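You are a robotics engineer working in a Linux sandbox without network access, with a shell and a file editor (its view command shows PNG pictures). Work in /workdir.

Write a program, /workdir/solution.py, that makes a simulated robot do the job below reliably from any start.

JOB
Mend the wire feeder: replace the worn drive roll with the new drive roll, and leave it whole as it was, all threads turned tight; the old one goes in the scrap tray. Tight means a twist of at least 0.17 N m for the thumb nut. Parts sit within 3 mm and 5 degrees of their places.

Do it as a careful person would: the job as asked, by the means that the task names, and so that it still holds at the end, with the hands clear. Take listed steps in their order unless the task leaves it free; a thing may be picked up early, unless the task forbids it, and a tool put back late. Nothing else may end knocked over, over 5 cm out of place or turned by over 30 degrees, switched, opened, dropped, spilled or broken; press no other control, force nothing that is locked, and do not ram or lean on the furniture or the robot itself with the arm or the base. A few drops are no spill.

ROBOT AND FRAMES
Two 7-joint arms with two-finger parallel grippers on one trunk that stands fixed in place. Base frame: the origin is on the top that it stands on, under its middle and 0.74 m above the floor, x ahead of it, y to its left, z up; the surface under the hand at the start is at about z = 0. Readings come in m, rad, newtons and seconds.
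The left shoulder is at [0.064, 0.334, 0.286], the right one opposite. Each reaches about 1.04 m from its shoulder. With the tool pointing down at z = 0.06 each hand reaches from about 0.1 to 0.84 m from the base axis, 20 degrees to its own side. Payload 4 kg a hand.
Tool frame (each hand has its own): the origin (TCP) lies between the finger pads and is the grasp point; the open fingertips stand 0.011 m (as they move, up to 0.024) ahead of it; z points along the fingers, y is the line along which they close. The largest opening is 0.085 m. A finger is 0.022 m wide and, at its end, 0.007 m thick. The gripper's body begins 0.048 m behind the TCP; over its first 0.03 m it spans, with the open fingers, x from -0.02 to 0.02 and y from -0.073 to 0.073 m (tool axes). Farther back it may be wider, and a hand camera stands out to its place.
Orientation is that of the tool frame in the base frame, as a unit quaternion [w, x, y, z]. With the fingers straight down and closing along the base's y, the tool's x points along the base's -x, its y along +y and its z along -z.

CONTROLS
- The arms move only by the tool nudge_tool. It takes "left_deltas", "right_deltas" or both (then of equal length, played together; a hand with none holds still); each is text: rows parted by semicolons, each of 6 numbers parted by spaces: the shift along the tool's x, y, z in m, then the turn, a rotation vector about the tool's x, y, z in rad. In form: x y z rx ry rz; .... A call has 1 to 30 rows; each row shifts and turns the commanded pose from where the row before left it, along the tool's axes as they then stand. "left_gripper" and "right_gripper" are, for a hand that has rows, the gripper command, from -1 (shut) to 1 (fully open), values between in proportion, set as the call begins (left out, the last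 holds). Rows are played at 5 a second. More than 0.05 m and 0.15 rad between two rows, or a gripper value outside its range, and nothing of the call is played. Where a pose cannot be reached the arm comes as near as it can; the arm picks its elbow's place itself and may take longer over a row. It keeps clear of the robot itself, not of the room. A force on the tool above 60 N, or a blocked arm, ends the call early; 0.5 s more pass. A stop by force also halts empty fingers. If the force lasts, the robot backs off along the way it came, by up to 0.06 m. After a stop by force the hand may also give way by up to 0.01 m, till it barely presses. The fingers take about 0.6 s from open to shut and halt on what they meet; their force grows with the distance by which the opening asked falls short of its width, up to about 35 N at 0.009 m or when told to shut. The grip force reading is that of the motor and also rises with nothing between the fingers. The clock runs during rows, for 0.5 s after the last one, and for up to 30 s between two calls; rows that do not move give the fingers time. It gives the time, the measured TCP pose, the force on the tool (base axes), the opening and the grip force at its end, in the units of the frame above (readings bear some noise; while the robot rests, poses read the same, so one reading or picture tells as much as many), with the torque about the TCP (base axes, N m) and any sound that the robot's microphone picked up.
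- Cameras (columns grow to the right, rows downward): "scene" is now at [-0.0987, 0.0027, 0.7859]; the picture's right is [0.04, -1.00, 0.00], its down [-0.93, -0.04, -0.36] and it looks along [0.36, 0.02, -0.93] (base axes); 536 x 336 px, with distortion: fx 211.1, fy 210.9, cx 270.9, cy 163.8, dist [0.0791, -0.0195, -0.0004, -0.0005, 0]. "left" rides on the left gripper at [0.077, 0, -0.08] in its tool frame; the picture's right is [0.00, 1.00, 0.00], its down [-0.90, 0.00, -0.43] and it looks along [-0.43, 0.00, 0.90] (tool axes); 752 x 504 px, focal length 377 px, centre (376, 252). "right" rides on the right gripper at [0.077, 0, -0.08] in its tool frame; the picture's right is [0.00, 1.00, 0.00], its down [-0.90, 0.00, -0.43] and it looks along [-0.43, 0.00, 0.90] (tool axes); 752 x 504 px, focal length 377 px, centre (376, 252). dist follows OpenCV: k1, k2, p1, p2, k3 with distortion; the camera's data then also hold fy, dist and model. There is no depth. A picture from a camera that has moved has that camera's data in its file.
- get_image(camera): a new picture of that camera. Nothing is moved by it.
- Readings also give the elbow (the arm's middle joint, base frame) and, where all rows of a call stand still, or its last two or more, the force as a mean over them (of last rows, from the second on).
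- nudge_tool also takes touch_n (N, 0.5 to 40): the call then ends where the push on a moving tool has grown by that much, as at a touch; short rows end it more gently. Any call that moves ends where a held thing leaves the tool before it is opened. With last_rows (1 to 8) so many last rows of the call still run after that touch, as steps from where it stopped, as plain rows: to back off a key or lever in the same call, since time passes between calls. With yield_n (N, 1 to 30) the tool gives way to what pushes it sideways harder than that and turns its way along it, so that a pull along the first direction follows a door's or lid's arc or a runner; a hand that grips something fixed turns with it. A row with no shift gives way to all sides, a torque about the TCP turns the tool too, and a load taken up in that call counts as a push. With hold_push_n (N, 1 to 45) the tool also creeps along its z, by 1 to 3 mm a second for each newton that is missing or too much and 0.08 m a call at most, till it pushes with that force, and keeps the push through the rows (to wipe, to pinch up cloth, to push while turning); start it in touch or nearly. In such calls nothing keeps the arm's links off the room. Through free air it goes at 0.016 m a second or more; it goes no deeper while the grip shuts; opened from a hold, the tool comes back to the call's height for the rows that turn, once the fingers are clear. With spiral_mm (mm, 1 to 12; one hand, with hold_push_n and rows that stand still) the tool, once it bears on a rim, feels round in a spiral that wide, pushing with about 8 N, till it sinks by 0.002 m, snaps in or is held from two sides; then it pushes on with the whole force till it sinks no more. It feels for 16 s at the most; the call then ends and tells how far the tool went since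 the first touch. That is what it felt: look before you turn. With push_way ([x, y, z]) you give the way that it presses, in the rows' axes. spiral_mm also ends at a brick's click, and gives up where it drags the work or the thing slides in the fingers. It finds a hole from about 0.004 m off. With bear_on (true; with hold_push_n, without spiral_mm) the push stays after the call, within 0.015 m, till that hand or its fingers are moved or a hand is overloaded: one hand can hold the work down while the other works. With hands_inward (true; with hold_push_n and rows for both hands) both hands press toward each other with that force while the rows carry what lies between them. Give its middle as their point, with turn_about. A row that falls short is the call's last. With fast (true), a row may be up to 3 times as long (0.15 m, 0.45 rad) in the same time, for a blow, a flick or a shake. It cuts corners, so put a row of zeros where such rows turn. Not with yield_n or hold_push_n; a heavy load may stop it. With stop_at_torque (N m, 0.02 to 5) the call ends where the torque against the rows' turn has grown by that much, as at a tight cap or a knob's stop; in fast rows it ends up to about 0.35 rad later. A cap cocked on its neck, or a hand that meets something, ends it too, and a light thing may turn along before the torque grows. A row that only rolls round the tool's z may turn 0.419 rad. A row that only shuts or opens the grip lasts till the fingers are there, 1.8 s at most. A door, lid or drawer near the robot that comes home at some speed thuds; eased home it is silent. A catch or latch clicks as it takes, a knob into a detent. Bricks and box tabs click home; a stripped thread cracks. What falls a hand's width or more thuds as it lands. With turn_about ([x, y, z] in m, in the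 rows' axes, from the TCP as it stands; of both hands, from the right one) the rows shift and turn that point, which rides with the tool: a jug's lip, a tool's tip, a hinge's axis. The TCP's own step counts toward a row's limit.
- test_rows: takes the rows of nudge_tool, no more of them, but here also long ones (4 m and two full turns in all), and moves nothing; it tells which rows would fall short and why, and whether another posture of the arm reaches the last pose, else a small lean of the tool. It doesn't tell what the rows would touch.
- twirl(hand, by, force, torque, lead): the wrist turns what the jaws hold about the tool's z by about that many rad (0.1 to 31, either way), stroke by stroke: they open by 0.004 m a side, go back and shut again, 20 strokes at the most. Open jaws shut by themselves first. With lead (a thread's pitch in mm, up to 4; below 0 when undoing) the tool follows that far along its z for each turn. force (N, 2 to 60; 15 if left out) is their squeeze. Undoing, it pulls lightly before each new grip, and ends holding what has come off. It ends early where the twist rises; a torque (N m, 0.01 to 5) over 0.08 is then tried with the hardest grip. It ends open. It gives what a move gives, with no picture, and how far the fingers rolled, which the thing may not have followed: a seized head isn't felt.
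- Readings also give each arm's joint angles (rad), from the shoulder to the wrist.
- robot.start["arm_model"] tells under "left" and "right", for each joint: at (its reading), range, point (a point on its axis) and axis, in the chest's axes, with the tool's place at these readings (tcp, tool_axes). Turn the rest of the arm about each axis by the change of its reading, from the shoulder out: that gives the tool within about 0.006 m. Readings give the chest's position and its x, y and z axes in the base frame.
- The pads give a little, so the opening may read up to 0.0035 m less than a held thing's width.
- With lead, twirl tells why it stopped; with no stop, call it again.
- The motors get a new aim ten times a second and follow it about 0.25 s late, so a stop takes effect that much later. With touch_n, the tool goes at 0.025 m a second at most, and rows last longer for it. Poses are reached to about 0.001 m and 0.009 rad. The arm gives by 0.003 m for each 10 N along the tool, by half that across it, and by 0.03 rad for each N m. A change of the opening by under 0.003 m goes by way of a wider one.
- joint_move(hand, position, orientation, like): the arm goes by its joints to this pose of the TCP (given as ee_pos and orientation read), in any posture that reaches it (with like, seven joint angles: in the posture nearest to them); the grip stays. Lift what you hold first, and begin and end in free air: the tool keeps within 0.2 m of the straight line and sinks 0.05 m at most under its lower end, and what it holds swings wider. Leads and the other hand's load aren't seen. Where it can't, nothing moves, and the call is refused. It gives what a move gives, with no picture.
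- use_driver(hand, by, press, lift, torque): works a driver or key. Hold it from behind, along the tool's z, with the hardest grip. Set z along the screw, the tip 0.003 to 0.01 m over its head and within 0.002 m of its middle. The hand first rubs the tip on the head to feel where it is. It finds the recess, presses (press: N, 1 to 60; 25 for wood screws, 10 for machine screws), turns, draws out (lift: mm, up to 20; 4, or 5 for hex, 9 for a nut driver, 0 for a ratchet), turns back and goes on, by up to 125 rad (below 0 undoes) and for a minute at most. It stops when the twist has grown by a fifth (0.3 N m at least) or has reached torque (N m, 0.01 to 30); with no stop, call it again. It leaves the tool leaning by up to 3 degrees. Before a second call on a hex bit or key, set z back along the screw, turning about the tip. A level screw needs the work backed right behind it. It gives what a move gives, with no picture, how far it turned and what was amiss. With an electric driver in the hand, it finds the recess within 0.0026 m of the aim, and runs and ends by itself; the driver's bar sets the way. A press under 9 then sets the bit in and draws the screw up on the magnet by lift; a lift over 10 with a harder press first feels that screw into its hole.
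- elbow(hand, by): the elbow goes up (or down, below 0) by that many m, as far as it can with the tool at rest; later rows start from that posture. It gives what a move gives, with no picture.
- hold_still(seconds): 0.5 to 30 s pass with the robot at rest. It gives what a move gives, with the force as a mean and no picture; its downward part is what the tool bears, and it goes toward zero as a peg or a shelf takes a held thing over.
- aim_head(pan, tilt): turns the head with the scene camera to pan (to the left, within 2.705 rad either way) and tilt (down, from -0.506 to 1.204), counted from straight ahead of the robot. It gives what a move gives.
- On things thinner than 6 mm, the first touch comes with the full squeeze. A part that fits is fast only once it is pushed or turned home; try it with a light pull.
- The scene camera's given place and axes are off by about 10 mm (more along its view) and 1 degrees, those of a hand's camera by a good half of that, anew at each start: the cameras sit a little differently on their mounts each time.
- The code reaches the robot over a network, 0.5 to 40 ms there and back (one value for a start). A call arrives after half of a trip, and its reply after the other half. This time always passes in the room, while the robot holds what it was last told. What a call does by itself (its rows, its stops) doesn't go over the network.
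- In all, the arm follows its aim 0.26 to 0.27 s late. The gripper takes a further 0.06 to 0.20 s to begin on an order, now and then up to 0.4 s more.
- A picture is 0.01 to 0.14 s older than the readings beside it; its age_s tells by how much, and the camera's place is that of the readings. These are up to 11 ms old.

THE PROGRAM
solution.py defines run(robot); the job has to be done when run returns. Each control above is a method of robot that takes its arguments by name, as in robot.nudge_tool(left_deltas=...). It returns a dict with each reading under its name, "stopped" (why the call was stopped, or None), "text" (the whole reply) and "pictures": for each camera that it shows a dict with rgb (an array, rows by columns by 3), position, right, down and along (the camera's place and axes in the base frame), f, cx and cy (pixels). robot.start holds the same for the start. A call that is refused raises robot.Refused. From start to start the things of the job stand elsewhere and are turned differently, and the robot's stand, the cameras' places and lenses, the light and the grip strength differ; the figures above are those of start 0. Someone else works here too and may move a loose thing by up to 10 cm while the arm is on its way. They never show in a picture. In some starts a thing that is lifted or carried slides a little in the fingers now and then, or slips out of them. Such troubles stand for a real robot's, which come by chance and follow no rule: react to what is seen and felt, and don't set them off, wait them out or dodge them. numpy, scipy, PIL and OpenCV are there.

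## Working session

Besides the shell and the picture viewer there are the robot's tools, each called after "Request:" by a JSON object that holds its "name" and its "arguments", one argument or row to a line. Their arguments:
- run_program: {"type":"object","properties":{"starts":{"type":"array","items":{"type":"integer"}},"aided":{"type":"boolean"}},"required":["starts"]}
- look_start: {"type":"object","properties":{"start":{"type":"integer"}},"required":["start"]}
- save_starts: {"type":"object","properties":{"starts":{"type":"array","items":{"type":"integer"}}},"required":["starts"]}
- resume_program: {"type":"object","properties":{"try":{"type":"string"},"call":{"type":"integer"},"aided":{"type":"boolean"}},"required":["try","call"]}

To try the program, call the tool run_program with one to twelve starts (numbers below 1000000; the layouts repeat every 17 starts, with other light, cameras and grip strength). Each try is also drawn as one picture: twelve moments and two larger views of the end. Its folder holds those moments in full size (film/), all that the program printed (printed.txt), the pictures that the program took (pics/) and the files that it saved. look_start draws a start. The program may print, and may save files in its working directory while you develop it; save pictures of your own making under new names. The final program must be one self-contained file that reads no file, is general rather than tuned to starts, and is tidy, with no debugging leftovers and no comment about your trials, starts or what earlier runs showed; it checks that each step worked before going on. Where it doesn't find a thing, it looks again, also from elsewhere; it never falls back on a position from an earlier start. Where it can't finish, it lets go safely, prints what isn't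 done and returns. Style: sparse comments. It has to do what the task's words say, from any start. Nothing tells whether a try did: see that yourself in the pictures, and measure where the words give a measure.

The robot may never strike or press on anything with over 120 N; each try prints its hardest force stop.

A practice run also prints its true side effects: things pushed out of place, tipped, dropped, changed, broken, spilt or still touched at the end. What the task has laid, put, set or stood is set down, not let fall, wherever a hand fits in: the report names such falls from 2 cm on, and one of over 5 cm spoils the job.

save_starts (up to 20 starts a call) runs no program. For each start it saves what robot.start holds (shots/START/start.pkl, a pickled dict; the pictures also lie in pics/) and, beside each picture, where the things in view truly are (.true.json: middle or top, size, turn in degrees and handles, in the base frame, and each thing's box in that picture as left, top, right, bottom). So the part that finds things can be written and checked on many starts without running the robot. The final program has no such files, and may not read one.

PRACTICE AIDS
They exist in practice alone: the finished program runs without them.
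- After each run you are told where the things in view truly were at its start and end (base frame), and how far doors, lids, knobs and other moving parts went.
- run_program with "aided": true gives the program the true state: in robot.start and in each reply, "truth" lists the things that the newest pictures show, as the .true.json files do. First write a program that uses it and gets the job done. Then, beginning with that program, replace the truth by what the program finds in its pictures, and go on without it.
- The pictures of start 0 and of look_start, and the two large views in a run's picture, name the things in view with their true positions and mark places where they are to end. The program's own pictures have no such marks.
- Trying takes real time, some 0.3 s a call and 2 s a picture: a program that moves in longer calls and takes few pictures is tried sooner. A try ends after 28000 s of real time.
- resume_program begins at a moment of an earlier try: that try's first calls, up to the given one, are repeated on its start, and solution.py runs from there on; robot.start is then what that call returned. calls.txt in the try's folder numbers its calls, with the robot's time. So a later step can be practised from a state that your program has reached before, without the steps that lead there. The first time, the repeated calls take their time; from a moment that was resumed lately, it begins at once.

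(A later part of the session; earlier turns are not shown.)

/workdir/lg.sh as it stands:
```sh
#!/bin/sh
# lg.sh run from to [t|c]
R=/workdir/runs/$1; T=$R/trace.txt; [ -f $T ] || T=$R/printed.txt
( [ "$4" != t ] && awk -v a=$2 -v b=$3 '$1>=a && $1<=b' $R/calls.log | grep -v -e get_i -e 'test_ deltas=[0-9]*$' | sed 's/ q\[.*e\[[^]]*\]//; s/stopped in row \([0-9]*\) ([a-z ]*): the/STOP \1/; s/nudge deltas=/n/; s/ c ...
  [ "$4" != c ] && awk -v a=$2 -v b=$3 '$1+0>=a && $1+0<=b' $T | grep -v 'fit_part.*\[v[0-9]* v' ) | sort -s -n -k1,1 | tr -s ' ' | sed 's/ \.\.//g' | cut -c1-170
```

Request:
{"name": "run_program", "arguments": {
  "starts": [45,46,47,48,49,50,51,37,40,41,20,24]
}}

```text
start 45: the program ran to its end; ended at 912 s after 430 calls; force stops 0; side effects: none; picture: runs/016_start45/film.png
truly, at the start (base frame, m): new drive roll middle [0.17, -0.033, 0.006], turned -83.0 degrees; spacer collar middle [0.332, -0.163, 0.06], turned -45.0 degrees; bearing bridge middle [0.332, -0.163, 0.072], turned -45.0 degrees; thumb nut middle [0.293, -0.124, 0.085], turned -45.0 degrees; thumb nut middle [0.371, -0.202, 0.085], turned -45.0 degrees; worn drive roll middle [0.332, -0.163, 0.048], turned -45.0 degrees; scrap top [0.516, -0.347, 0.004], turned -42.0 degrees; leaflet middle [0.534, 0.047, 0.133], turned -50.0 degrees; scrap tray middle [0.516, -0.347, 0.015], turned -42.0 degrees
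truly, at the end (base frame, m): new drive roll middle [0.332, -0.162, 0.048], turned -169.0 degrees; spacer collar middle [0.332, -0.163, 0.06], turned -64.0 degrees; bearing bridge middle [0.332, -0.162, 0.071], turned -45.0 degrees; thumb nut middle [0.293, -0.124, 0.085], turned 25.0 degrees; thumb nut middle [0.371, -0.202, 0.085], turned 135.0 degrees; worn drive roll middle [0.521, -0.349, 0.01], turned -86.0 degrees; scrap top [0.516, -0.347, 0.004], turned -42.0 degrees; leaflet middle [0.534, 0.047, 0.133], turned -50.0 degrees; scrap tray middle [0.516, -0.347, 0.015], turned -42.0 degrees
The feeder is mended.
real 752 cpu 57 sim 912

start 46: the program ran to its end; ended at 886 s after 428 calls; force stops 0; side effects: none; picture: runs/016_start46/film.png
truly, at the start (base frame, m): new drive roll middle [0.546, 0.476, 0.006], turned 166.0 degrees; spacer collar middle [0.403, 0.234, 0.06], turned -135.0 degrees; bearing bridge middle [0.403, 0.234, 0.072], turned -135.0 degrees; thumb nut middle [0.442, 0.272, 0.085], turned -135.0 degrees; thumb nut middle [0.364, 0.195, 0.085], turned -135.0 degrees; worn drive roll middle [0.403, 0.234, 0.048], turned -135.0 degrees; scrap top [0.219, 0.05, 0.004], turned -132.0 degrees; scrap tray middle [0.219, 0.05, 0.015], turned -132.0 degrees; leaflet middle [0.669, 0.14, 0.133], turned -118.0 degrees
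truly, at the end (base frame, m): new drive roll middle [0.403, 0.234, 0.048], turned 158.0 degrees; spacer collar middle [0.403, 0.234, 0.06], turned 159.0 degrees; bearing bridge middle [0.404, 0.234, 0.071], turned 45.0 degrees; thumb nut middle [0.442, 0.272, 0.085], turned 47.0 degrees; thumb nut middle [0.364, 0.195, 0.085], turned 177.0 degrees; worn drive roll middle [0.222, 0.05, 0.01], turned 176.0 degrees; scrap top [0.219, 0.05, 0.004], turned -132.0 degrees; leaflet middle [0.669, 0.14, 0.133], turned -118.0 degrees; scrap tray middle [0.219, 0.05, 0.015], turned -132.0 degrees
The feeder is mended.
real 733 cpu 60 sim 886

start 47: the program ran to its end; ended at 826 s after 387 calls; force stops 0; side effects: none; picture: runs/016_start47/film.png
truly, at the start (base frame, m): new drive roll middle [0.23, 0.087, 0.006], turned -125.0 degrees; bearing bridge middle [0.262, -0.092, 0.072], turned -45.0 degrees; thumb nut middle [0.223, -0.053, 0.085], turned -45.0 degrees; thumb nut middle [0.3, -0.131, 0.085], turned -45.0 degrees; worn drive roll middle [0.262, -0.092, 0.048], turned -45.0 degrees; scrap top [0.445, -0.276, 0.004], turned -42.0 degrees; leaflet middle [0.523, 0.034, 0.133], turned -49.0 degrees; scrap tray middle [0.445, -0.276, 0.015], turned -42.0 degrees
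truly, at the end (base frame, m): new drive roll middle [0.262, -0.092, 0.048], turned 160.0 degrees; spacer collar middle [0.261, -0.092, 0.06], turned -56.0 degrees; bearing bridge middle [0.262, -0.092, 0.071], turned -45.0 degrees; thumb nut middle [0.223, -0.053, 0.085], turned 170.0 degrees; thumb nut middle [0.3, -0.131, 0.085], turned -103.0 degrees; worn drive roll middle [0.43, -0.257, 0.01], turned 17.0 degrees; scrap top [0.445, -0.276, 0.004], turned -42.0 degrees; leaflet middle [0.523, 0.034, 0.133], turned -49.0 degrees; scrap tray middle [0.445, -0.276, 0.015], turned -42.0 degrees
The feeder is mended.
real 671 cpu 41 sim 826

start 48: the program ran to its end; ended at 977 s after 475 calls; force stops 0; side effects: none; picture: runs/016_start48/film.png
truly, at the start (base frame, m): new drive roll middle [0.25, -0.044, 0.006], turned -100.0 degrees; bearing bridge middle [0.22, -0.2, 0.072], turned -90.0 degrees; thumb nut middle [0.22, -0.145, 0.085], turned -90.0 degrees; thumb nut middle [0.22, -0.255, 0.085], turned -90.0 degrees; worn drive roll middle [0.22, -0.2, 0.048], turned -90.0 degrees; leaflet middle [0.486, -0.068, 0.133], turned -108.0 degrees; scrap tray middle [0.22, -0.46, 0.015], turned -87.0 degrees
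truly, at the end (base frame, m): new drive roll middle [0.22, -0.2, 0.048], turned 3.0 degrees; spacer collar middle [0.22, -0.2, 0.06], turned -78.0 degrees; bearing bridge middle [0.219, -0.199, 0.071], turned -90.0 degrees; thumb nut middle [0.22, -0.145, 0.085], turned -145.0 degrees; thumb nut middle [0.22, -0.255, 0.085], turned 7.0 degrees; worn drive roll middle [0.219, -0.461, 0.01], turned -140.0 degrees; scrap top [0.22, -0.46, 0.004], turned -87.0 degrees; scrap tray middle [0.22, -0.46, 0.015], turned -87.0 degrees; leaflet middle [0.487, -0.068, 0.133], turned -108.0 degrees
Trying again: a part slipped out of the fingers.
The feeder is mended.
real 834 cpu 71 sim 977

start 49: the program ran to its end; ended at 888 s after 441 calls; force stops 0; side effects: none; picture: runs/016_start49/film.png
truly, at the start (base frame, m): new drive roll middle [0.147, 0.12, 0.006], turned -39.0 degrees; bearing bridge middle [0.262, -0.092, 0.072], turned -45.0 degrees; thumb nut middle [0.223, -0.053, 0.085], turned -45.0 degrees; thumb nut middle [0.3, -0.131, 0.085], turned -45.0 degrees; worn drive roll middle [0.262, -0.092, 0.048], turned -45.0 degrees; scrap top [0.445, -0.276, 0.004], turned -42.0 degrees; leaflet middle [0.472, 0.062, 0.133], turned -36.0 degrees; scrap tray middle [0.445, -0.276, 0.015], turned -42.0 degrees
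truly, at the end (base frame, m): new drive roll middle [0.262, -0.092, 0.048], turned -30.0 degrees; spacer collar middle [0.262, -0.092, 0.06], turned -56.0 degrees; bearing bridge middle [0.261, -0.093, 0.071], turned -45.0 degrees; thumb nut middle [0.223, -0.053, 0.085], turned 79.0 degrees; thumb nut middle [0.3, -0.131, 0.085], turned 134.0 degrees; worn drive roll middle [0.431, -0.258, 0.01], turned -106.0 degrees; scrap top [0.445, -0.276, 0.004], turned -42.0 degrees; leaflet middle [0.472, 0.062, 0.133], turned -36.0 degrees; scrap tray middle [0.445, -0.276, 0.015], turned -42.0 degrees
The feeder is mended.
real 754 cpu 60 sim 888

start 50: the program ran to its end; ended at 848 s after 411 calls; force stops 0; side effects: none; picture: runs/016_start50/film.png
truly, at the start (base frame, m): new drive roll middle [0.065, -0.134, 0.006], turned 123.0 degrees; bearing bridge middle [0.262, -0.163, 0.072], turned -45.0 degrees; thumb nut middle [0.223, -0.124, 0.085], turned -45.0 degrees; thumb nut middle [0.3, -0.202, 0.085], turned -45.0 degrees; worn drive roll middle [0.262, -0.163, 0.048], turned -45.0 degrees; scrap top [0.445, -0.347, 0.004], turned -42.0 degrees; leaflet middle [0.414, 0.01, 0.133], turned -51.0 degrees; scrap tray middle [0.445, -0.347, 0.015], turned -42.0 degrees
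truly, at the end (base frame, m): new drive roll middle [0.262, -0.163, 0.048], turned 89.0 degrees; spacer collar middle [0.261, -0.163, 0.06], turned -59.0 degrees; bearing bridge middle [0.262, -0.163, 0.071], turned -45.0 degrees; thumb nut middle [0.223, -0.124, 0.085], turned -53.0 degrees; thumb nut middle [0.3, -0.202, 0.085], turned 122.0 degrees; worn drive roll middle [0.422, -0.326, 0.01], turned 29.0 degrees; scrap top [0.445, -0.347, 0.004], turned -42.0 degrees; leaflet middle [0.414, 0.01, 0.133], turned -51.0 degrees; scrap tray middle [0.445, -0.347, 0.015], turned -42.0 degrees
The feeder is mended.
real 688 cpu 41 sim 848

start 51: the program ran to its end; ended at 844 s after 398 calls; force stops 0; side effects: none; picture: runs/016_start51/film.png
truly, at the start (base frame, m): new drive roll middle [0.325, 0.197, 0.006], turned 49.0 degrees; bearing bridge middle [0.22, -0.15, 0.072], turned -90.0 degrees; thumb nut middle [0.22, -0.095, 0.085], turned -90.0 degrees; thumb nut middle [0.22, -0.205, 0.085], turned -90.0 degrees; worn drive roll middle [0.22, -0.15, 0.048], turned -90.0 degrees; scrap top [0.22, -0.41, 0.004], turned -87.0 degrees; leaflet middle [0.498, -0.108, 0.133], turned -101.0 degrees; scrap tray middle [0.22, -0.41, 0.015], turned -87.0 degrees
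truly, at the end (base frame, m): new drive roll middle [0.22, -0.15, 0.048], turned 108.0 degrees; spacer collar middle [0.22, -0.15, 0.06], turned -42.0 degrees; bearing bridge middle [0.219, -0.15, 0.071], turned -90.0 degrees; thumb nut middle [0.22, -0.095, 0.085], turned -54.0 degrees; thumb nut middle [0.22, -0.205, 0.085], turned -143.0 degrees; worn drive roll middle [0.218, -0.409, 0.01], turned -23.0 degrees; scrap top [0.22, -0.41, 0.004], turned -87.0 degrees; scrap tray middle [0.22, -0.41, 0.015], turned -87.0 degrees; leaflet middle [0.498, -0.108, 0.133], turned -101.0 degrees
The feeder is mended.
real 693 cpu 44 sim 844

start 37: the program ran to its end; ended at 431 s after 216 calls; force stops 0; side effects: none; picture: runs/016_start37/film.png
truly, at the start (base frame, m): new drive roll middle [0.456, 0.108, 0.006], turned -148.0 degrees; spacer collar middle [0.332, 0.163, 0.06], turned -135.0 degrees; bearing bridge middle [0.332, 0.163, 0.072], turned -135.0 degrees; thumb nut middle [0.371, 0.202, 0.085], turned -135.0 degrees; thumb nut middle [0.293, 0.124, 0.085], turned -135.0 degrees; worn drive roll middle [0.332, 0.163, 0.048], turned -135.0 degrees; scrap top [0.149, -0.021, 0.004], turned -132.0 degrees; leaflet middle [0.542, -0.043, 0.133], turned -139.0 degrees; scrap tray middle [0.149, -0.021, 0.015], turned -132.0 degrees
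truly, at the end (base frame, m): new drive roll middle [0.456, 0.108, 0.006], turned -148.0 degrees; spacer collar middle [0.571, 0.29, 0.006], turned -110.0 degrees; bearing bridge middle [0.591, 0.45, 0.005], turned -113.0 degrees; thumb nut middle [0.381, 0.51, 0.009], turned -134.0 degrees; thumb nut middle [0.52, 0.211, 0.009], turned -164.0 degrees; worn drive roll middle [0.332, 0.163, 0.048], turned -135.0 degrees; scrap top [0.149, -0.021, 0.004], turned -132.0 degrees; leaflet middle [0.542, -0.043, 0.133], turned -139.0 degrees; scrap tray middle [0.149, -0.021, 0.015], turned -132.0 degrees
Stopped: the arm did not get to its place. Not done: lay the worn roll in the scrap tray; fit the new roll; fit the collar; fit the bridge; fit the second thumb nut; fit the first thumb nut.
real 352 cpu 26 sim 431

start 40: the program ran to its end; ended at 483 s after 220 calls; force stops 0; side effects: none; picture: runs/016_start40/film.png
truly, at the start (base frame, m): new drive roll middle [0.508, 0.289, 0.006], turned 50.0 degrees; bearing bridge middle [0.332, 0.163, 0.072], turned -135.0 degrees; thumb nut middle [0.371, 0.202, 0.085], turned -135.0 degrees; thumb nut middle [0.293, 0.124, 0.085], turned -135.0 degrees; worn drive roll middle [0.332, 0.163, 0.048], turned -135.0 degrees; scrap top [0.149, -0.021, 0.004], turned -132.0 degrees; leaflet middle [0.548, 0.081, 0.133], turned -136.0 degrees; scrap tray middle [0.149, -0.021, 0.015], turned -132.0 degrees
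truly, at the end (base frame, m): new drive roll middle [0.332, 0.163, 0.048], turned -28.0 degrees; spacer collar middle [0.333, 0.163, 0.06], turned -135.0 degrees; bearing bridge middle [0.421, 0.13, 0.005], turned -141.0 degrees; thumb nut middle [0.55, 0.48, 0.009], turned -157.0 degrees; thumb nut middle [0.359, 0.499, 0.009], turned -117.0 degrees; worn drive roll middle [0.148, -0.021, 0.01], turned -139.0 degrees; scrap top [0.149, -0.021, 0.004], turned -132.0 degrees; leaflet middle [0.549, 0.081, 0.133], turned -136.0 degrees; scrap tray middle [0.149, -0.021, 0.015], turned -132.0 degrees
Trying again: a part slipped out of the fingers.
Stopped: the hand cannot get at the bridge. Not done: fit the bridge; fit the second thumb nut; fit the first thumb nut.
real 400 cpu 38 sim 483

start 41: the program ran to its end; ended at 868 s after 409 calls; force stops 0; side effects: none; picture: runs/016_start41/film.png
truly, at the start (base frame, m): new drive roll middle [0.148, -0.043, 0.006], turned -144.0 degrees; bearing bridge middle [0.226, -0.198, 0.072], turned -45.0 degrees; thumb nut middle [0.187, -0.159, 0.085], turned -45.0 degrees; thumb nut middle [0.265, -0.237, 0.085], turned -45.0 degrees; worn drive roll middle [0.226, -0.198, 0.048], turned -45.0 degrees; scrap top [0.41, -0.382, 0.004], turned -42.0 degrees; leaflet middle [0.453, -0.017, 0.133], turned -43.0 degrees; scrap tray middle [0.41, -0.382, 0.015], turned -42.0 degrees
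truly, at the end (base frame, m): new drive roll middle [0.226, -0.198, 0.048], turned -120.0 degrees; spacer collar middle [0.226, -0.198, 0.06], turned -43.0 degrees; bearing bridge middle [0.226, -0.198, 0.071], turned -45.0 degrees; thumb nut middle [0.187, -0.159, 0.085], turned -48.0 degrees; thumb nut middle [0.265, -0.237, 0.085], turned 128.0 degrees; worn drive roll middle [0.414, -0.375, 0.01], turned 6.0 degrees; scrap top [0.41, -0.382, 0.004], turned -42.0 degrees; leaflet middle [0.453, -0.017, 0.133], turned -43.0 degrees; scrap tray middle [0.41, -0.382, 0.015], turned -42.0 degrees
The feeder is mended.
real 730 cpu 52 sim 868

start 20: the program ran to its end; ended at 835 s after 397 calls; force stops 0; side effects: none; picture: runs/016_start20/film.png
truly, at the start (base frame, m): new drive roll middle [0.456, 0.108, 0.006], turned -148.0 degrees; bearing bridge middle [0.332, 0.163, 0.072], turned -135.0 degrees; thumb nut middle [0.371, 0.202, 0.085], turned -135.0 degrees; thumb nut middle [0.293, 0.124, 0.085], turned -135.0 degrees; worn drive roll middle [0.332, 0.163, 0.048], turned -135.0 degrees; scrap top [0.149, -0.021, 0.004], turned -132.0 degrees; leaflet middle [0.542, -0.043, 0.133], turned -139.0 degrees; scrap tray middle [0.149, -0.021, 0.015], turned -132.0 degrees
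truly, at the end (base frame, m): new drive roll middle [0.333, 0.163, 0.048], turned 167.0 degrees; spacer collar middle [0.332, 0.163, 0.06], turned -135.0 degrees; bearing bridge middle [0.333, 0.163, 0.071], turned -135.0 degrees; thumb nut middle [0.371, 0.202, 0.085], turned 178.0 degrees; thumb nut middle [0.293, 0.124, 0.085], turned -144.0 degrees; worn drive roll middle [0.151, -0.025, 0.01], turned -145.0 degrees; scrap top [0.149, -0.021, 0.004], turned -132.0 degrees; leaflet middle [0.542, -0.043, 0.133], turned -139.0 degrees; scrap tray middle [0.149, -0.021, 0.015], turned -132.0 degrees
The feeder is mended.
real 676 cpu 45 sim 835

start 24: the program ran to its end; ended at 802 s after 381 calls; force stops 0; side effects: none; picture: runs/016_start24/film.png
truly, at the start (base frame, m): new drive roll middle [0.148, -0.043, 0.006], turned -144.0 degrees; bearing bridge middle [0.226, -0.198, 0.072], turned -45.0 degrees; thumb nut middle [0.187, -0.159, 0.085], turned -45.0 degrees; thumb nut middle [0.265, -0.237, 0.085], turned -45.0 degrees; worn drive roll middle [0.226, -0.198, 0.048], turned -45.0 degrees; scrap top [0.41, -0.382, 0.004], turned -42.0 degrees; leaflet middle [0.453, -0.017, 0.133], turned -43.0 degrees; scrap tray middle [0.41, -0.382, 0.015], turned -42.0 degrees
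truly, at the end (base frame, m): new drive roll middle [0.227, -0.198, 0.048], turned 142.0 degrees; spacer collar middle [0.227, -0.198, 0.06], turned -43.0 degrees; bearing bridge middle [0.226, -0.198, 0.071], turned -45.0 degrees; thumb nut middle [0.187, -0.159, 0.085], turned -85.0 degrees; thumb nut middle [0.265, -0.237, 0.085], turned -83.0 degrees; worn drive roll middle [0.411, -0.38, 0.01], turned 8.0 degrees; scrap top [0.41, -0.382, 0.004], turned -42.0 degrees; leaflet middle [0.453, -0.017, 0.133], turned -43.0 degrees; scrap tray middle [0.41, -0.382, 0.015], turned -42.0 degrees
The feeder is mended.
real 647 cpu 43 sim 802
```

```bash
cd /workdir; cat m1.log | cut -c1-250; python3 rep.py 016 | cut -c1-240
```

```text
Trying again: a part slipped out of the fingers.
Trying again: a part slipped out of the fingers.
Trying again: a part slipped out of the fingers.
Trying again: a part slipped out of the fingers.
Trying again: a part slipped out of the fingers.
Trying again: a part slipped out of the fingers.
Trying again: a part slipped out of the fingers.
Trying again: a part slipped out of the fingers.
The feeder is mended.
0 OK sim 999 cpu 159 calls 467 pics 112 room 16 ['slip red26 tilt 1.6', 'slip brass21 tilt 0.0', 'slip rust40 tilt 0.0', 'movedtray', 'slip rust40 tilt 1.6', 'slip rust40 tilt 3.1', 'moved3', 'HIT -4.9 at 566']
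Trying again: a part slipped out of the fingers.
Trying again: a part slipped out of the fingers.
Trying again: a part slipped out of the fingers.
Trying again: a part slipped out of the fingers.
The feeder is mended.
1 OK sim 818 cpu 73 calls 360 pics 73 room 12 ['slip brass21 tilt 0.0', 'slip blue40 tilt 0.0', 'moved1', 'slip brass24 tilt 1.6', 'slip brass24 tilt 0.0']
Trying again: a part slipped out of the fingers.
Trying again: a part slipped out of the fingers.
Trying again: a part slipped out of the fingers.
Trying again: a part slipped out of the fingers.
Trying again: a part slipped out of the fingers.
Trying again: a part slipped out of the fingers.
Trying again: a part slipped out of the fingers.
Trying again: a part slipped out of the fingers.
Trying again: a part slipped out of the fingers.
Stopped: the first thumb nut did not get to its place. Not done: fit the first thumb nut.
2 FAIL sim 989 cpu 213 calls 497 pics 122 room 11 ['slip brass24 tilt 3.1', 'slip brass21 tilt 0.0', 'moved5', 'HIT -1.2 at 506', 'HIT -1.2 at 506', 'HIT -1.2 at 506', 'HIT -1.3 at 506', 'HIT -1.3 at 506']
Trying again: a part slipped out of the fingers.
Trying again: a part slipped out of the fingers.
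Trying again: a part slipped out of the fingers.
Trying again: a part slipped out of the fingers.
Trying again: a part slipped out of the fingers.
Trying again: a part slipped out of the fingers.
Trying again: a part slipped out of the fingers.
Trying again: a part slipped out of the fingers.
Trying again: a part slipped out of the fingers.
Trying again: a part slipped out of the fingers.
The feeder is mended.
3 OK sim 1045 cpu 200 calls 486 pics 111 room -2 ['slip brass24 tilt 3.1', 'slip rust40 tilt 0.0', 'slip rust40 tilt 0.0', 'slip rust40 tilt 0.0', 'HIT -1.6 at 416', 'HIT -1.6 at 416', 'HIT -2.0 at 416', 'slip rust40 tilt 0.0']
Trying again: a part slipped out of the fingers.
Trying again: a part slipped out of the fingers.
Stopped: the hand cannot get at the collar. Not done: fit the collar; fit the bridge; fit the second thumb nut; fit the first thumb nut.
4 FAIL sim 492 cpu 63 calls 219 pics 52 room 6 ['slip brass21 tilt 1.6', 'HIT -2.8 at 346', 'movedtray', 'moved3', 'moved0', 'slip brass21 tilt 1.6']
Trying again: a part slipped out of the fingers.
Trying again: a part slipped out of the fingers.
Trying again: a part slipped out of the fingers.
Trying again: a part slipped out of the fingers.
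Trying again: a part slipped out of the fingers.
Stopped: the hand cannot get at the worn roll. Not done: lay the worn roll in the scrap tray; fit the new roll; fit the collar; fit the bridge; fit the second thumb nut; fit the first thumb nut.
5 FAIL sim 445 cpu 78 calls 202 pics 49 room -2 ['slip brass24 tilt 1.6', 'slip brass24 tilt 3.1', 'slip rust40 tilt 0.0', 'HIT -1.7 at 353', 'HIT -1.8 at 354', 'HIT -1.9 at 354', 'movedtray', 'slip rust40 tilt 1.6']
The feeder is mended.
6 OK sim 765 cpu 65 calls 322 pics 60 room 15 ['movedtray', 'moved3', 'moved1']
Trying again: a part slipped out of the fingers.
Trying again: a part slipped out of the fingers.
Trying again: a part slipped out of the fingers.
Trying again: a part slipped out of the fingers.
Stopped: the hand cannot get at the bridge. Not done: fit the bridge; fit the second thumb nut; fit the first thumb nut.
7 FAIL sim 625 cpu 130 calls 295 pics 82 room 8 ['moved0', 'slip red26 tilt 3.1', 'slip rust40 tilt 0.0', 'moved5', 'moved3', 'moved1', 'slip red26 tilt 3.1', 'slip red26 tilt 0.0']
016_start20 cal [<4.0 0.9 -1.4 y-0.5 t0.8> <331.6 162.1 0.0 y-134.9 t0.0> 0.837] 22 find; 
  [137 set_aside bridge] 145 check_hold F <-2.5 -0.0 21.0 y179.9 t179.7>; 145 take F; 
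  [184 fit new] 190 blue40=0.705 193 blue40=0.691 193 blue40=0.696 
  [241 fit second] M 0.2 0.32 0.41 
  [311 fit first] 317 brass25=0 317 stayed F; 318 find; M 0.14 0.26 0.29 0.34 The feeder is mended.; real 676 cpu 45 sim 835;
     237 502.9 nudge deltas=3 hold_push_n=8 spiral_mm=4 p[331.4 162.4 90.4] F[-1.16, 0.37, 5.23] M0.0 w26.0 stopped in row 3 (left hand): it sank and bears again, or is held from two
    refused tests 0 elbows 1
016_start24 cal [<3.5 -6.6 -9.7 y0.1 t0.2> <226.3 -199.0 0.0 y-45.1 t0.0> 0.877] 19 find; 
  [235 fit second] 238 brass25=0 238 stayed F; 238 find; M 0.19 0.23 0.24 0.39 
  [310 fit first] M 0.19 0.26 0.32 The feeder is mended.; real 647 cpu 43 sim 802;
    refused tests 0 elbows 3
016_start37 cal [<-0.5 -3.1 -1.1 y-0.1 t0.6> <331.9 162.6 0.0 y-135.0 t0.0> 0.836] 28 find; 
  [191 scrap worn] 210 426 look_at (145 -29 0) 0.3 [] !! Stuck('the arm did not get to its place'); 210 426 find_tray !! Stuck('the arm did not get to its place'); Stopped: the arm did not get to its place. Not done: lay the worn roll in th
     10 23.2 elbow hand=left by=0.0932 p[423.8 99.4 251.3] F[0.7, 1.4, 0.0] M0.02 w85.3 | left hand out of reach, approached as far as the arm can: row 1
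     11 24.0 elbow hand=left by=0.0937 p[423.8 99.4 251.2] F[-0.4, -1.1, 0.5] M0.01 w85.3 | left hand out of reach, approached as far as the arm can: row 1
     12 24.9 elbow hand=left by=0.0937 p[423.8 99.4 251.2] F[0.1, -0.1, 0.0] M0.0 w85.3 | left hand out of reach, approached as far as the arm can: row 1
     34 55.2 elbow hand=left by=0.0589 p[461.9 58.6 207.7] F[0.5, 0.2, -0.1] M0.01 w85.3 | left hand out of reach, approached as far as the arm can: row 1
     35 56.0 elbow hand=left by=0.0589 p[461.9 58.6 207.7] F[-0.3, 0.2, 0.6] M0.01 w85.3 | left hand out of reach, approached as far as the arm can: row 1
     36 56.9 elbow hand=left by=0.0589 p[461.9 58.7 207.7] F[0.7, 0.7, -0.4] M-0.01 w85.3 | left hand out of reach, approached as far as the arm can: row 1
     40 60.8 elbow hand=left by=0.0658 p[450.3 103.9 108.6] F[-0.4, 0.0, 0.2] M0.0 w85.3 | left hand out of reach, approached as far as the arm can: row 1
     41 61.7 elbow hand=left by=0.0462 p[450.3 103.9 108.3] F[-1.3, -0.2, -1.0] M0.0 w85.3 | left hand out of reach, approached as far as the arm can: row 1
     42 62.5 elbow hand=left by=0.0404 p[450.2 104. 108.4] F[-0.4, 0.6, -0.2] M0.02 w85.3 | left hand out of reach, approached as far as the arm can: row 1
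     46 73.9 elbow hand=left by=0.0451 p[448.6 97.7 108.2] F[0.1, 0.4, 0.2] M-0.01 w85.3 | left hand out of reach, approached as far as the arm can: row 1
     47 74.7 elbow hand=left by=0.0451 p[448.6 97.7 108.2] F[-0.8, 0.1, 0.0] M-0.02 w85.3 | left hand out of reach, approached as far as the arm can: row 1
     48 75.6 elbow hand=left by=0.0451 p[448.6 97.7 108.2] F[0.3, 0.4, -1.3] M0.01 w85.3 | left hand out of reach, approached as far as the arm can: row 1
     95 206.6 elbow hand=left by=0.0361 p[293. 122.9 126.4] F[0.6, 0.0, -0.1] M0.0 w24.5 | left hand out of reach, approached as far as the arm can: row 1
     96 207.4 elbow hand=left by=0.0212 p[293. 123. 126.3] F[-0.8, -0.1, -0.2] M0.0 w24.5 | left hand out of reach, approached as far as the arm can: row 1
     97 208.3 elbow hand=left by=0.0206 p[293. 123. 126.3] F[-0.3, 0.3, 0.5] M0.03 w24.5 | left hand out of reach, approached as far as the arm can: row 1
     210 425.7 nudge deltas=20 gripper=1 p[209.8 75.3 170.6] F[-0.1, -1.1, -0.3] M-0.02 w85.1 | left hand out of reach, approached as far as the arm can: row 15 (row 15: joint 1 at its end (1 is at the shoulder); short by 0.0
     211 426.8 elbow hand=left by=0.0518 p[210.2 75.2 170.4] F[0.0, -0.3, -0.4] M-0.02 w85.1 | left hand out of reach, approached as far as the arm can: row 1
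     212 427.6 elbow hand=left by=0.052 p[210.2 75.2 170.4] F[0.1, -0.9, 0.2] M0.01 w85.1 | left hand out of reach, approached as far as the arm can: row 1
     213 428.5 elbow hand=left by=0.052 p[210.2 75.2 170.4] F[-0.5, 0.1, -0.3] M0.0 w85.1 | left hand out of reach, approached as far as the arm can: row 1
    refused tests 16 elbows 36
016_start40 cal [<1.5 -1.2 -5.9 y-0.4 t0.2> <331.6 163.2 0.0 y-135.0 t0.0> 0.872] 22 find; 
  [129 set_aside bridge] 139 347 park !! Slipped('a part slipped out of the fingers'); 139 find; 
  [217 fit bridge] 217 480 hover_over bridge [] !! Stuck('the hand cannot get at the bridge'); 217 480 take bridge !! Stuck('the hand cannot get at the bridge'); Stopped: the hand cannot get at the bridge. Not done: fit the bridge; fit the 
    refused tests 0 elbows 1
016_start41 cal [<0.8 3.2 -10.1 y-0.1 t0.5> <226.8 -198.4 0.0 y-45.1 t0.0> 0.864] 20 find; 
  [189 fit new] 192 blue40=0.678 192 stayed F; 192 find; 204 blue40=0 204 stayed F; 204 find; 
  [234 fit collar] 254 brass22=0.683 
  [272 fit second] M 0.17 0.25 0.33 
  [338 fit first] M 0.2 0.18 0.28 0.35 The feeder is mended.; real 730 cpu 52 sim 868;
     230 499.5 nudge deltas=3 hold_push_n=8 spiral_mm=4 p[ 226.1 -197.6 65.9] F[0.58, 0.76, 5.84] M0.01 w38.9
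    refused tests 0 elbows 0
016_start45 cal [<5.6 3.3 -0.5 y0.0 t0.6> <332.6 -162.2 0.0 y-45.1 t0.0> 0.829] 21 find; 
  [174 scrap worn] 194 rust40=0.492 194 find; 
  [226 fit collar] 233 brass22=0 233 stayed F; 234 find; 
  [277 fit second] M 0.16 0.22 0.22 0.38 
  [345 fit first] 354 check_hold F <2.6 -0.3 15.9 y20.0 t179.3>; 354 take F; M 0.16 0.2 0.34 0.31 The feeder is mended.; real 752 cpu 57 sim 912;
    refused tests 0 elbows 5
016_start46 cal [<-2.9 2.8 -6.6 y-0.2 t0.8> <402.7 233.6 0.0 y-134.8 t0.0> 0.859] 21 find; 
  [169 scrap worn] 188 rust40=0.519 188 find; 
  [200 fit new] 219 find; 
  [246 fit bridge] 252 red26=0 252 stayed F; 253 find; 
  [282 fit second] M 0.18 0.24 0.39 
  [354 fit first] M 0.17 0.17 0.28 0.4 The feeder is mended.; real 733 cpu 60 sim 886;
    refused tests 0 elbows 2
016_start47 cal [<4.5 7.6 5.3 y-0.0 t0.4> <262.6 -91.9 0.0 y-44.9 t0.0> 0.823] 21 find; 
  [89 set_aside second] 143 check_hold F <-0.4 0.8 19.3 y-0.0 t176.3>; 143 take F; 
  [250 fit second] M 0.17 0.17 0.35 0.36 
  [316 fit first] M 0.11 0.19 0.26 0.39 The feeder is mended.; real 671 cpu 41 sim 826;
     229 492.0 nudge deltas=3 hold_push_n=8 spiral_mm=4 p[261.5 -91.5 79.9] F[-1.68, 1.26, 6.07] M-0.01 w21.7 stopped in row 3 (left hand): it sank and bears again, or is held from two
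    refused tests 0 elbows 4
016_start48 cal [<1.6 -0.8 -10.5 y-0.2 t0.1> <219.1 -199.7 0.0 y-90.1 t0.0> 0.869] 19 find; 
  [25 set_aside first] 79 brass25=0.691 
  [157 set_aside collar] 172 brass22=0.69 172 find; 
  [197 fit new] 201 blue40=0 201 stayed F; 201 find; 210 blue40=0.691 213 blue40=0.244 213 stayed F; 214 find; 223 blue40=0 223 stayed F; 223 find; 235 blue40=0.716 
  [289 fit second] 292 brass25=0.589 292 stayed F; 292 find; M 0.21 0.22 0.33 
  [366 fit first] 377 754 insert first thumb nut !! Slipped('a part slipped out of the fingers'); 377 find; 393 check_hold F <-5.1 -0.2 22.6 y160.0 t179.4>; 393 take F; 412 brass25=0.553 412 brass25=0.572 418 lower F; M 0.27 0.3 0.36 The fe
     265 530.1 nudge deltas=3 hold_push_n=8 spiral_mm=4 p[ 218.9 -199.9 79.9] F[1.35, 1.06, 4.12] M0.02 w21.6 stopped in row 3 (left hand): it sank and bears again, or is held from two
     377 753.7 nudge deltas=16 p[ 240.7 -210.4 133.9] F[-4.6, -1.8, -0.1] M-0.03 w0.0 stopped in row 12 (left hand): the held thing left the tool; the commanded | heard: thud
     416 833.7 nudge deltas=3 hold_push_n=8 spiral_mm=4 p[ 220. -254.9 106.2] F[-0.44, -0.56, 7.15] M-0.01 w24.0
    refused tests 0 elbows 1
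016_start49 cal [<2.9 -1.1 -0.5 y0.1 t0.5> <261.8 -92.8 0.0 y-45.1 t0.0> 0.85] 29 find; 
  [178 scrap worn] 196 rust40=0.519 196 find; 
  [205 fit new] 207 hold [<0.0 0.0 21.0 y-70.6 t165.0> 0.04 0.054] 214 check_hold F <-0.2 -0.3 21.0 y-70.5 t164.5>; 214 take F; 220 blue40=0.699 220 find; 232 blue40=0 232 stayed F; 232 find; 
  [258 fit collar] 275 brass22=0.719 
  [292 fit second] 298 brass25=0 298 stayed F; 299 find; M 0.21 0.28 0.3 0.41 
  [372 fit first] M 0.16 0.2 0.29 0.36 The feeder is mended.; real 754 cpu 60 sim 888;
    refused tests 7 elbows 2
016_start50 cal [<-1.5 1.7 2.1 y0.3 t0.5> <261.0 -163.5 0.0 y-45.1 t0.0> 0.861] 20 find; 
  [264 fit second] 284 lower F; M 0.2 0.23 0.35 
  [337 fit first] M 0.09 0.09 0.24 0.28 0.34 The feeder is mended.; real 688 cpu 41 sim 848;
     260 523.8 nudge deltas=3 hold_push_n=8 spiral_mm=4 p[ 262.2 -162.3 93. ] F[0.38, 0.81, 5.67] M0.05 w26.2 stopped in row 3 (left hand): it sank and bears again, or is held from two
     282 558.4 nudge deltas=3 hold_push_n=8 spiral_mm=4 p[ 222.2 -123.7 108.3] F[0.77, 1.69, 7.12] M0.02 w24.5 stopped in row 3 (left hand): it sank and bears again, or is held from two
    refused tests 0 elbows 0
016_start51 cal [<-1.9 4.1 3.8 y0.1 t0.5> <220.1 -150.4 0.0 y-89.9 t0.0> 0.802] 20 find; 
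  [192 fit new] 206 blue40=0.621 206 blue40=0.624 
  [211 fit collar] 214 brass22=0 214 stayed F; 214 find; 
  [257 fit second] M 0.15 0.18 0.28 0.35 
  [325 fit first] M 0.13 0.27 0.28 0.34 The feeder is mended.; real 693 cpu 44 sim 844;
    refused tests 0 elbows 1
```

```bash
cd /workdir && tail -14 runs/016_start37/calls.log | cut -c1-330; tail -12 runs/016_start37/trace.txt; ./lg.sh 016_start40 195 222 t
```

```text
203 420.4 test_ deltas=24 left hand would fall short: row 12, 13, 14, 15, 16, 17, 18, 19, 20, 21, 22 (row 12: joint 1 at its end (1 is at the shoulder); short by 0.021 m and 0.035 rad; another posture of the arm reaches the last pose)
204 420.4 test_ deltas=22 left hand would fall short: row 12, 13, 14, 15, 16, 17, 18, 19, 20 (row 12: joint 1 at its end (1 is at the shoulder); short by 0.035 m and 0.052 rad; another posture of the arm reaches the last pose)
205 420.4 test_ deltas=25 left hand would fall short: row 12, 13, 14, 15, 16, 17, 18, 19, 20, 21, 22, 23 (row 12: joint 1 at its end (1 is at the shoulder); short by 0.02 m and 0.052 rad; another posture of the arm reaches the last pose)
206 420.4 test_ deltas=27 left hand would fall short: row 15, 16, 17, 18, 19, 20, 21, 22, 23, 24, 25 (row 15: joint 1 at its end (1 is at the shoulder); short by 0.012 m and 0.07 rad; another posture of the arm reaches the last pose)
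207 420.4 test_ deltas=16 left hand would fall short: row 8, 9, 10, 11, 12, 13, 14, 15, 16 (row 8: joint 1 at its end (1 is at the shoulder); short by 0.027 m and 0.175 rad; another posture of the arm reaches the last pose)
208 420.4 test_ deltas=21 left hand would fall short: row 12, 13, 14, 15, 16, 17, 18, 19 (row 12: joint 1 at its end (1 is at the shoulder); short by 0.017 m and 0.017 rad; another posture of the arm reaches the last pose)
209 420.4 test_ deltas=17
210 425.7 nudge deltas=20 gripper=1 p[209.8 75.3 170.6] F[-0.1, -1.1, -0.3] M-0.02 w85.1 q[ 3.1 -0.5 1.7 2.2 0.7 1. -1.9] e[0.27 0.34 0.65] | left hand out of reach, approached as far as the arm can: row 15 (row 15: joint 1 at its end (1 is at the shoulder); short by 0.011 m and 0.017 rad)
211 426.8 elbow hand=left by=0.0518 p[210.2 75.2 170.4] F[0.0, -0.3, -0.4] M-0.02 w85.1 q[ 3.1 -0.5 1.7 2.2 0.7 1. -1.9] e[0.27 0.33 0.65] | left hand out of reach, approached as far as the arm can: row 1
212 427.6 elbow hand=left by=0.052 p[210.2 75.2 170.4] F[0.1, -0.9, 0.2] M0.01 w85.1 q[ 3.1 -0.5 1.7 2.2 0.7 1. -1.9] e[0.27 0.33 0.65] | left hand out of reach, approached as far as the arm can: row 1
213 428.5 elbow hand=left by=0.052 p[210.2 75.2 170.4] F[-0.5, 0.1, -0.3] M0.0 w85.1 q[ 3.1 -0.5 1.7 2.2 0.7 1. -1.9] e[0.27 0.33 0.65] | left hand out of reach, approached as far as the arm can: row 1
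214 428.5 test_ deltas=8
215 431.2 nudge deltas=11 gripper=1 p[365.7 181.2 246.1] F[0.27, 0.4, -0.09] M0.03 w85.1 q[ 2.5 -0.6 1.6 1.9 0.6 1.3 -1.6] e[0.24 0.46 0.64]
216 431.2 get_i camera=left
183 406   fit_part brass22 [v183] <332.5 162.4 106.9 y0.0 t0.2> .. -> [<332.5 162.4 107.3 y-0.0 t0.2> 0.896] 
183 406   check_hold  -> True <-0.2 -0.0 18.7 y19.9 t179.9>
183 406 take collar -> True 
183 406 park 
191 418   fit_part brass22 [v191] <570.4 289.9 6.0 y0.0 t0.0> .. .. -> [<570.3 289.7 6.0 y0.0 t0.0> 0.888] 
== 191 scrap worn roll cpu 25
191 418 find_tray 
210 426   look_at (145 -29 0) 0.3 [] !! Stuck('the arm did not get to its place')
210 426 find_tray  !! Stuck('the arm did not get to its place')
Stopped: the arm did not get to its place. Not done: lay the worn roll in the scrap tray; fit the new roll; fit the collar; fit the bridge; fit the second thumb nut; fit the first thumb nut.
216 431 look_at (332 163 50) 0.3 -> v216 
real 352 cpu 26 sim 431
196 449 lower <332.5 162.2 66.0 y-45.0 t180.0> 0.0025 -> True 
196 449 insert new roll -> True 
199 452 fit_part blue40 [v199] <331.6 163.2 48.0 y-135.0 t0.0> -> [<331.5 163.2 48.4 y-135.0 t0.0> 0.924] 
199 452 is_seated new roll v199 -> True 
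199 452 take collar
201 459 hover_over collar [] -> [<0.0 0.0 19.2 y0.0 t180.0> 0.0216 0.0356] 
202 459 fit_part brass22 [v202] <450.2 439.5 6.0 y0.0 t0.0> -> [<450.3 439.4 6.0 y0.0 t0.0> 0.903] 
202 459 stayed collar 0.72 0.006 -> True 
206 463 fit_part brass22 [v206] <450.3 439.4 6.0 y0.0 t0.0> -> [<450.2 439.2 6.0 y0.0 t0.0> 0.905] 
206 463 stayed collar 0.612 0.004 -> True 
209 467 fit_part brass22 [v209] <450.7 439.8 31.7 y-0.0 t0.0> -> [<450.7 440.2 31.9 y0.0 t0.7> 0.891] 
209 467 check_hold -> True <-0.4 -0.4 18.7 y0.2 t179.1>
209 467 take collar -> True 
209 467 insert collar
212 472 fit_part brass22 [v212] <330.6 161.7 103.0 y-45.2 t0.9> -> [<329.9 161.8 102.2 y-45.2 t0.6> 0.9] 
212 472 check_hold -> True <-1.0 0.0 19.5 y0.2 t179.5>
214 477 lower <332.3 162.5 79.5 y-45.0 t180.0> 0.0025 -> True 
214 477 insert collar -> True 
217 480 fit_part brass22 [v217] <331.6 163.2 60.0 y-135.0 t0.0> -> [<331.7 163.2 59.2 y-135.0 t0.0> 0.799] 
217 480 is_seated collar v217 -> True 
217 480 take bridge
217 480 hover_over bridge [] !! Stuck('the hand cannot get at the bridge')
217 480 take bridge !! Stuck('the hand cannot get at the bridge')
220 483 look_at (332 163 50) 0.3 -> v220 
```

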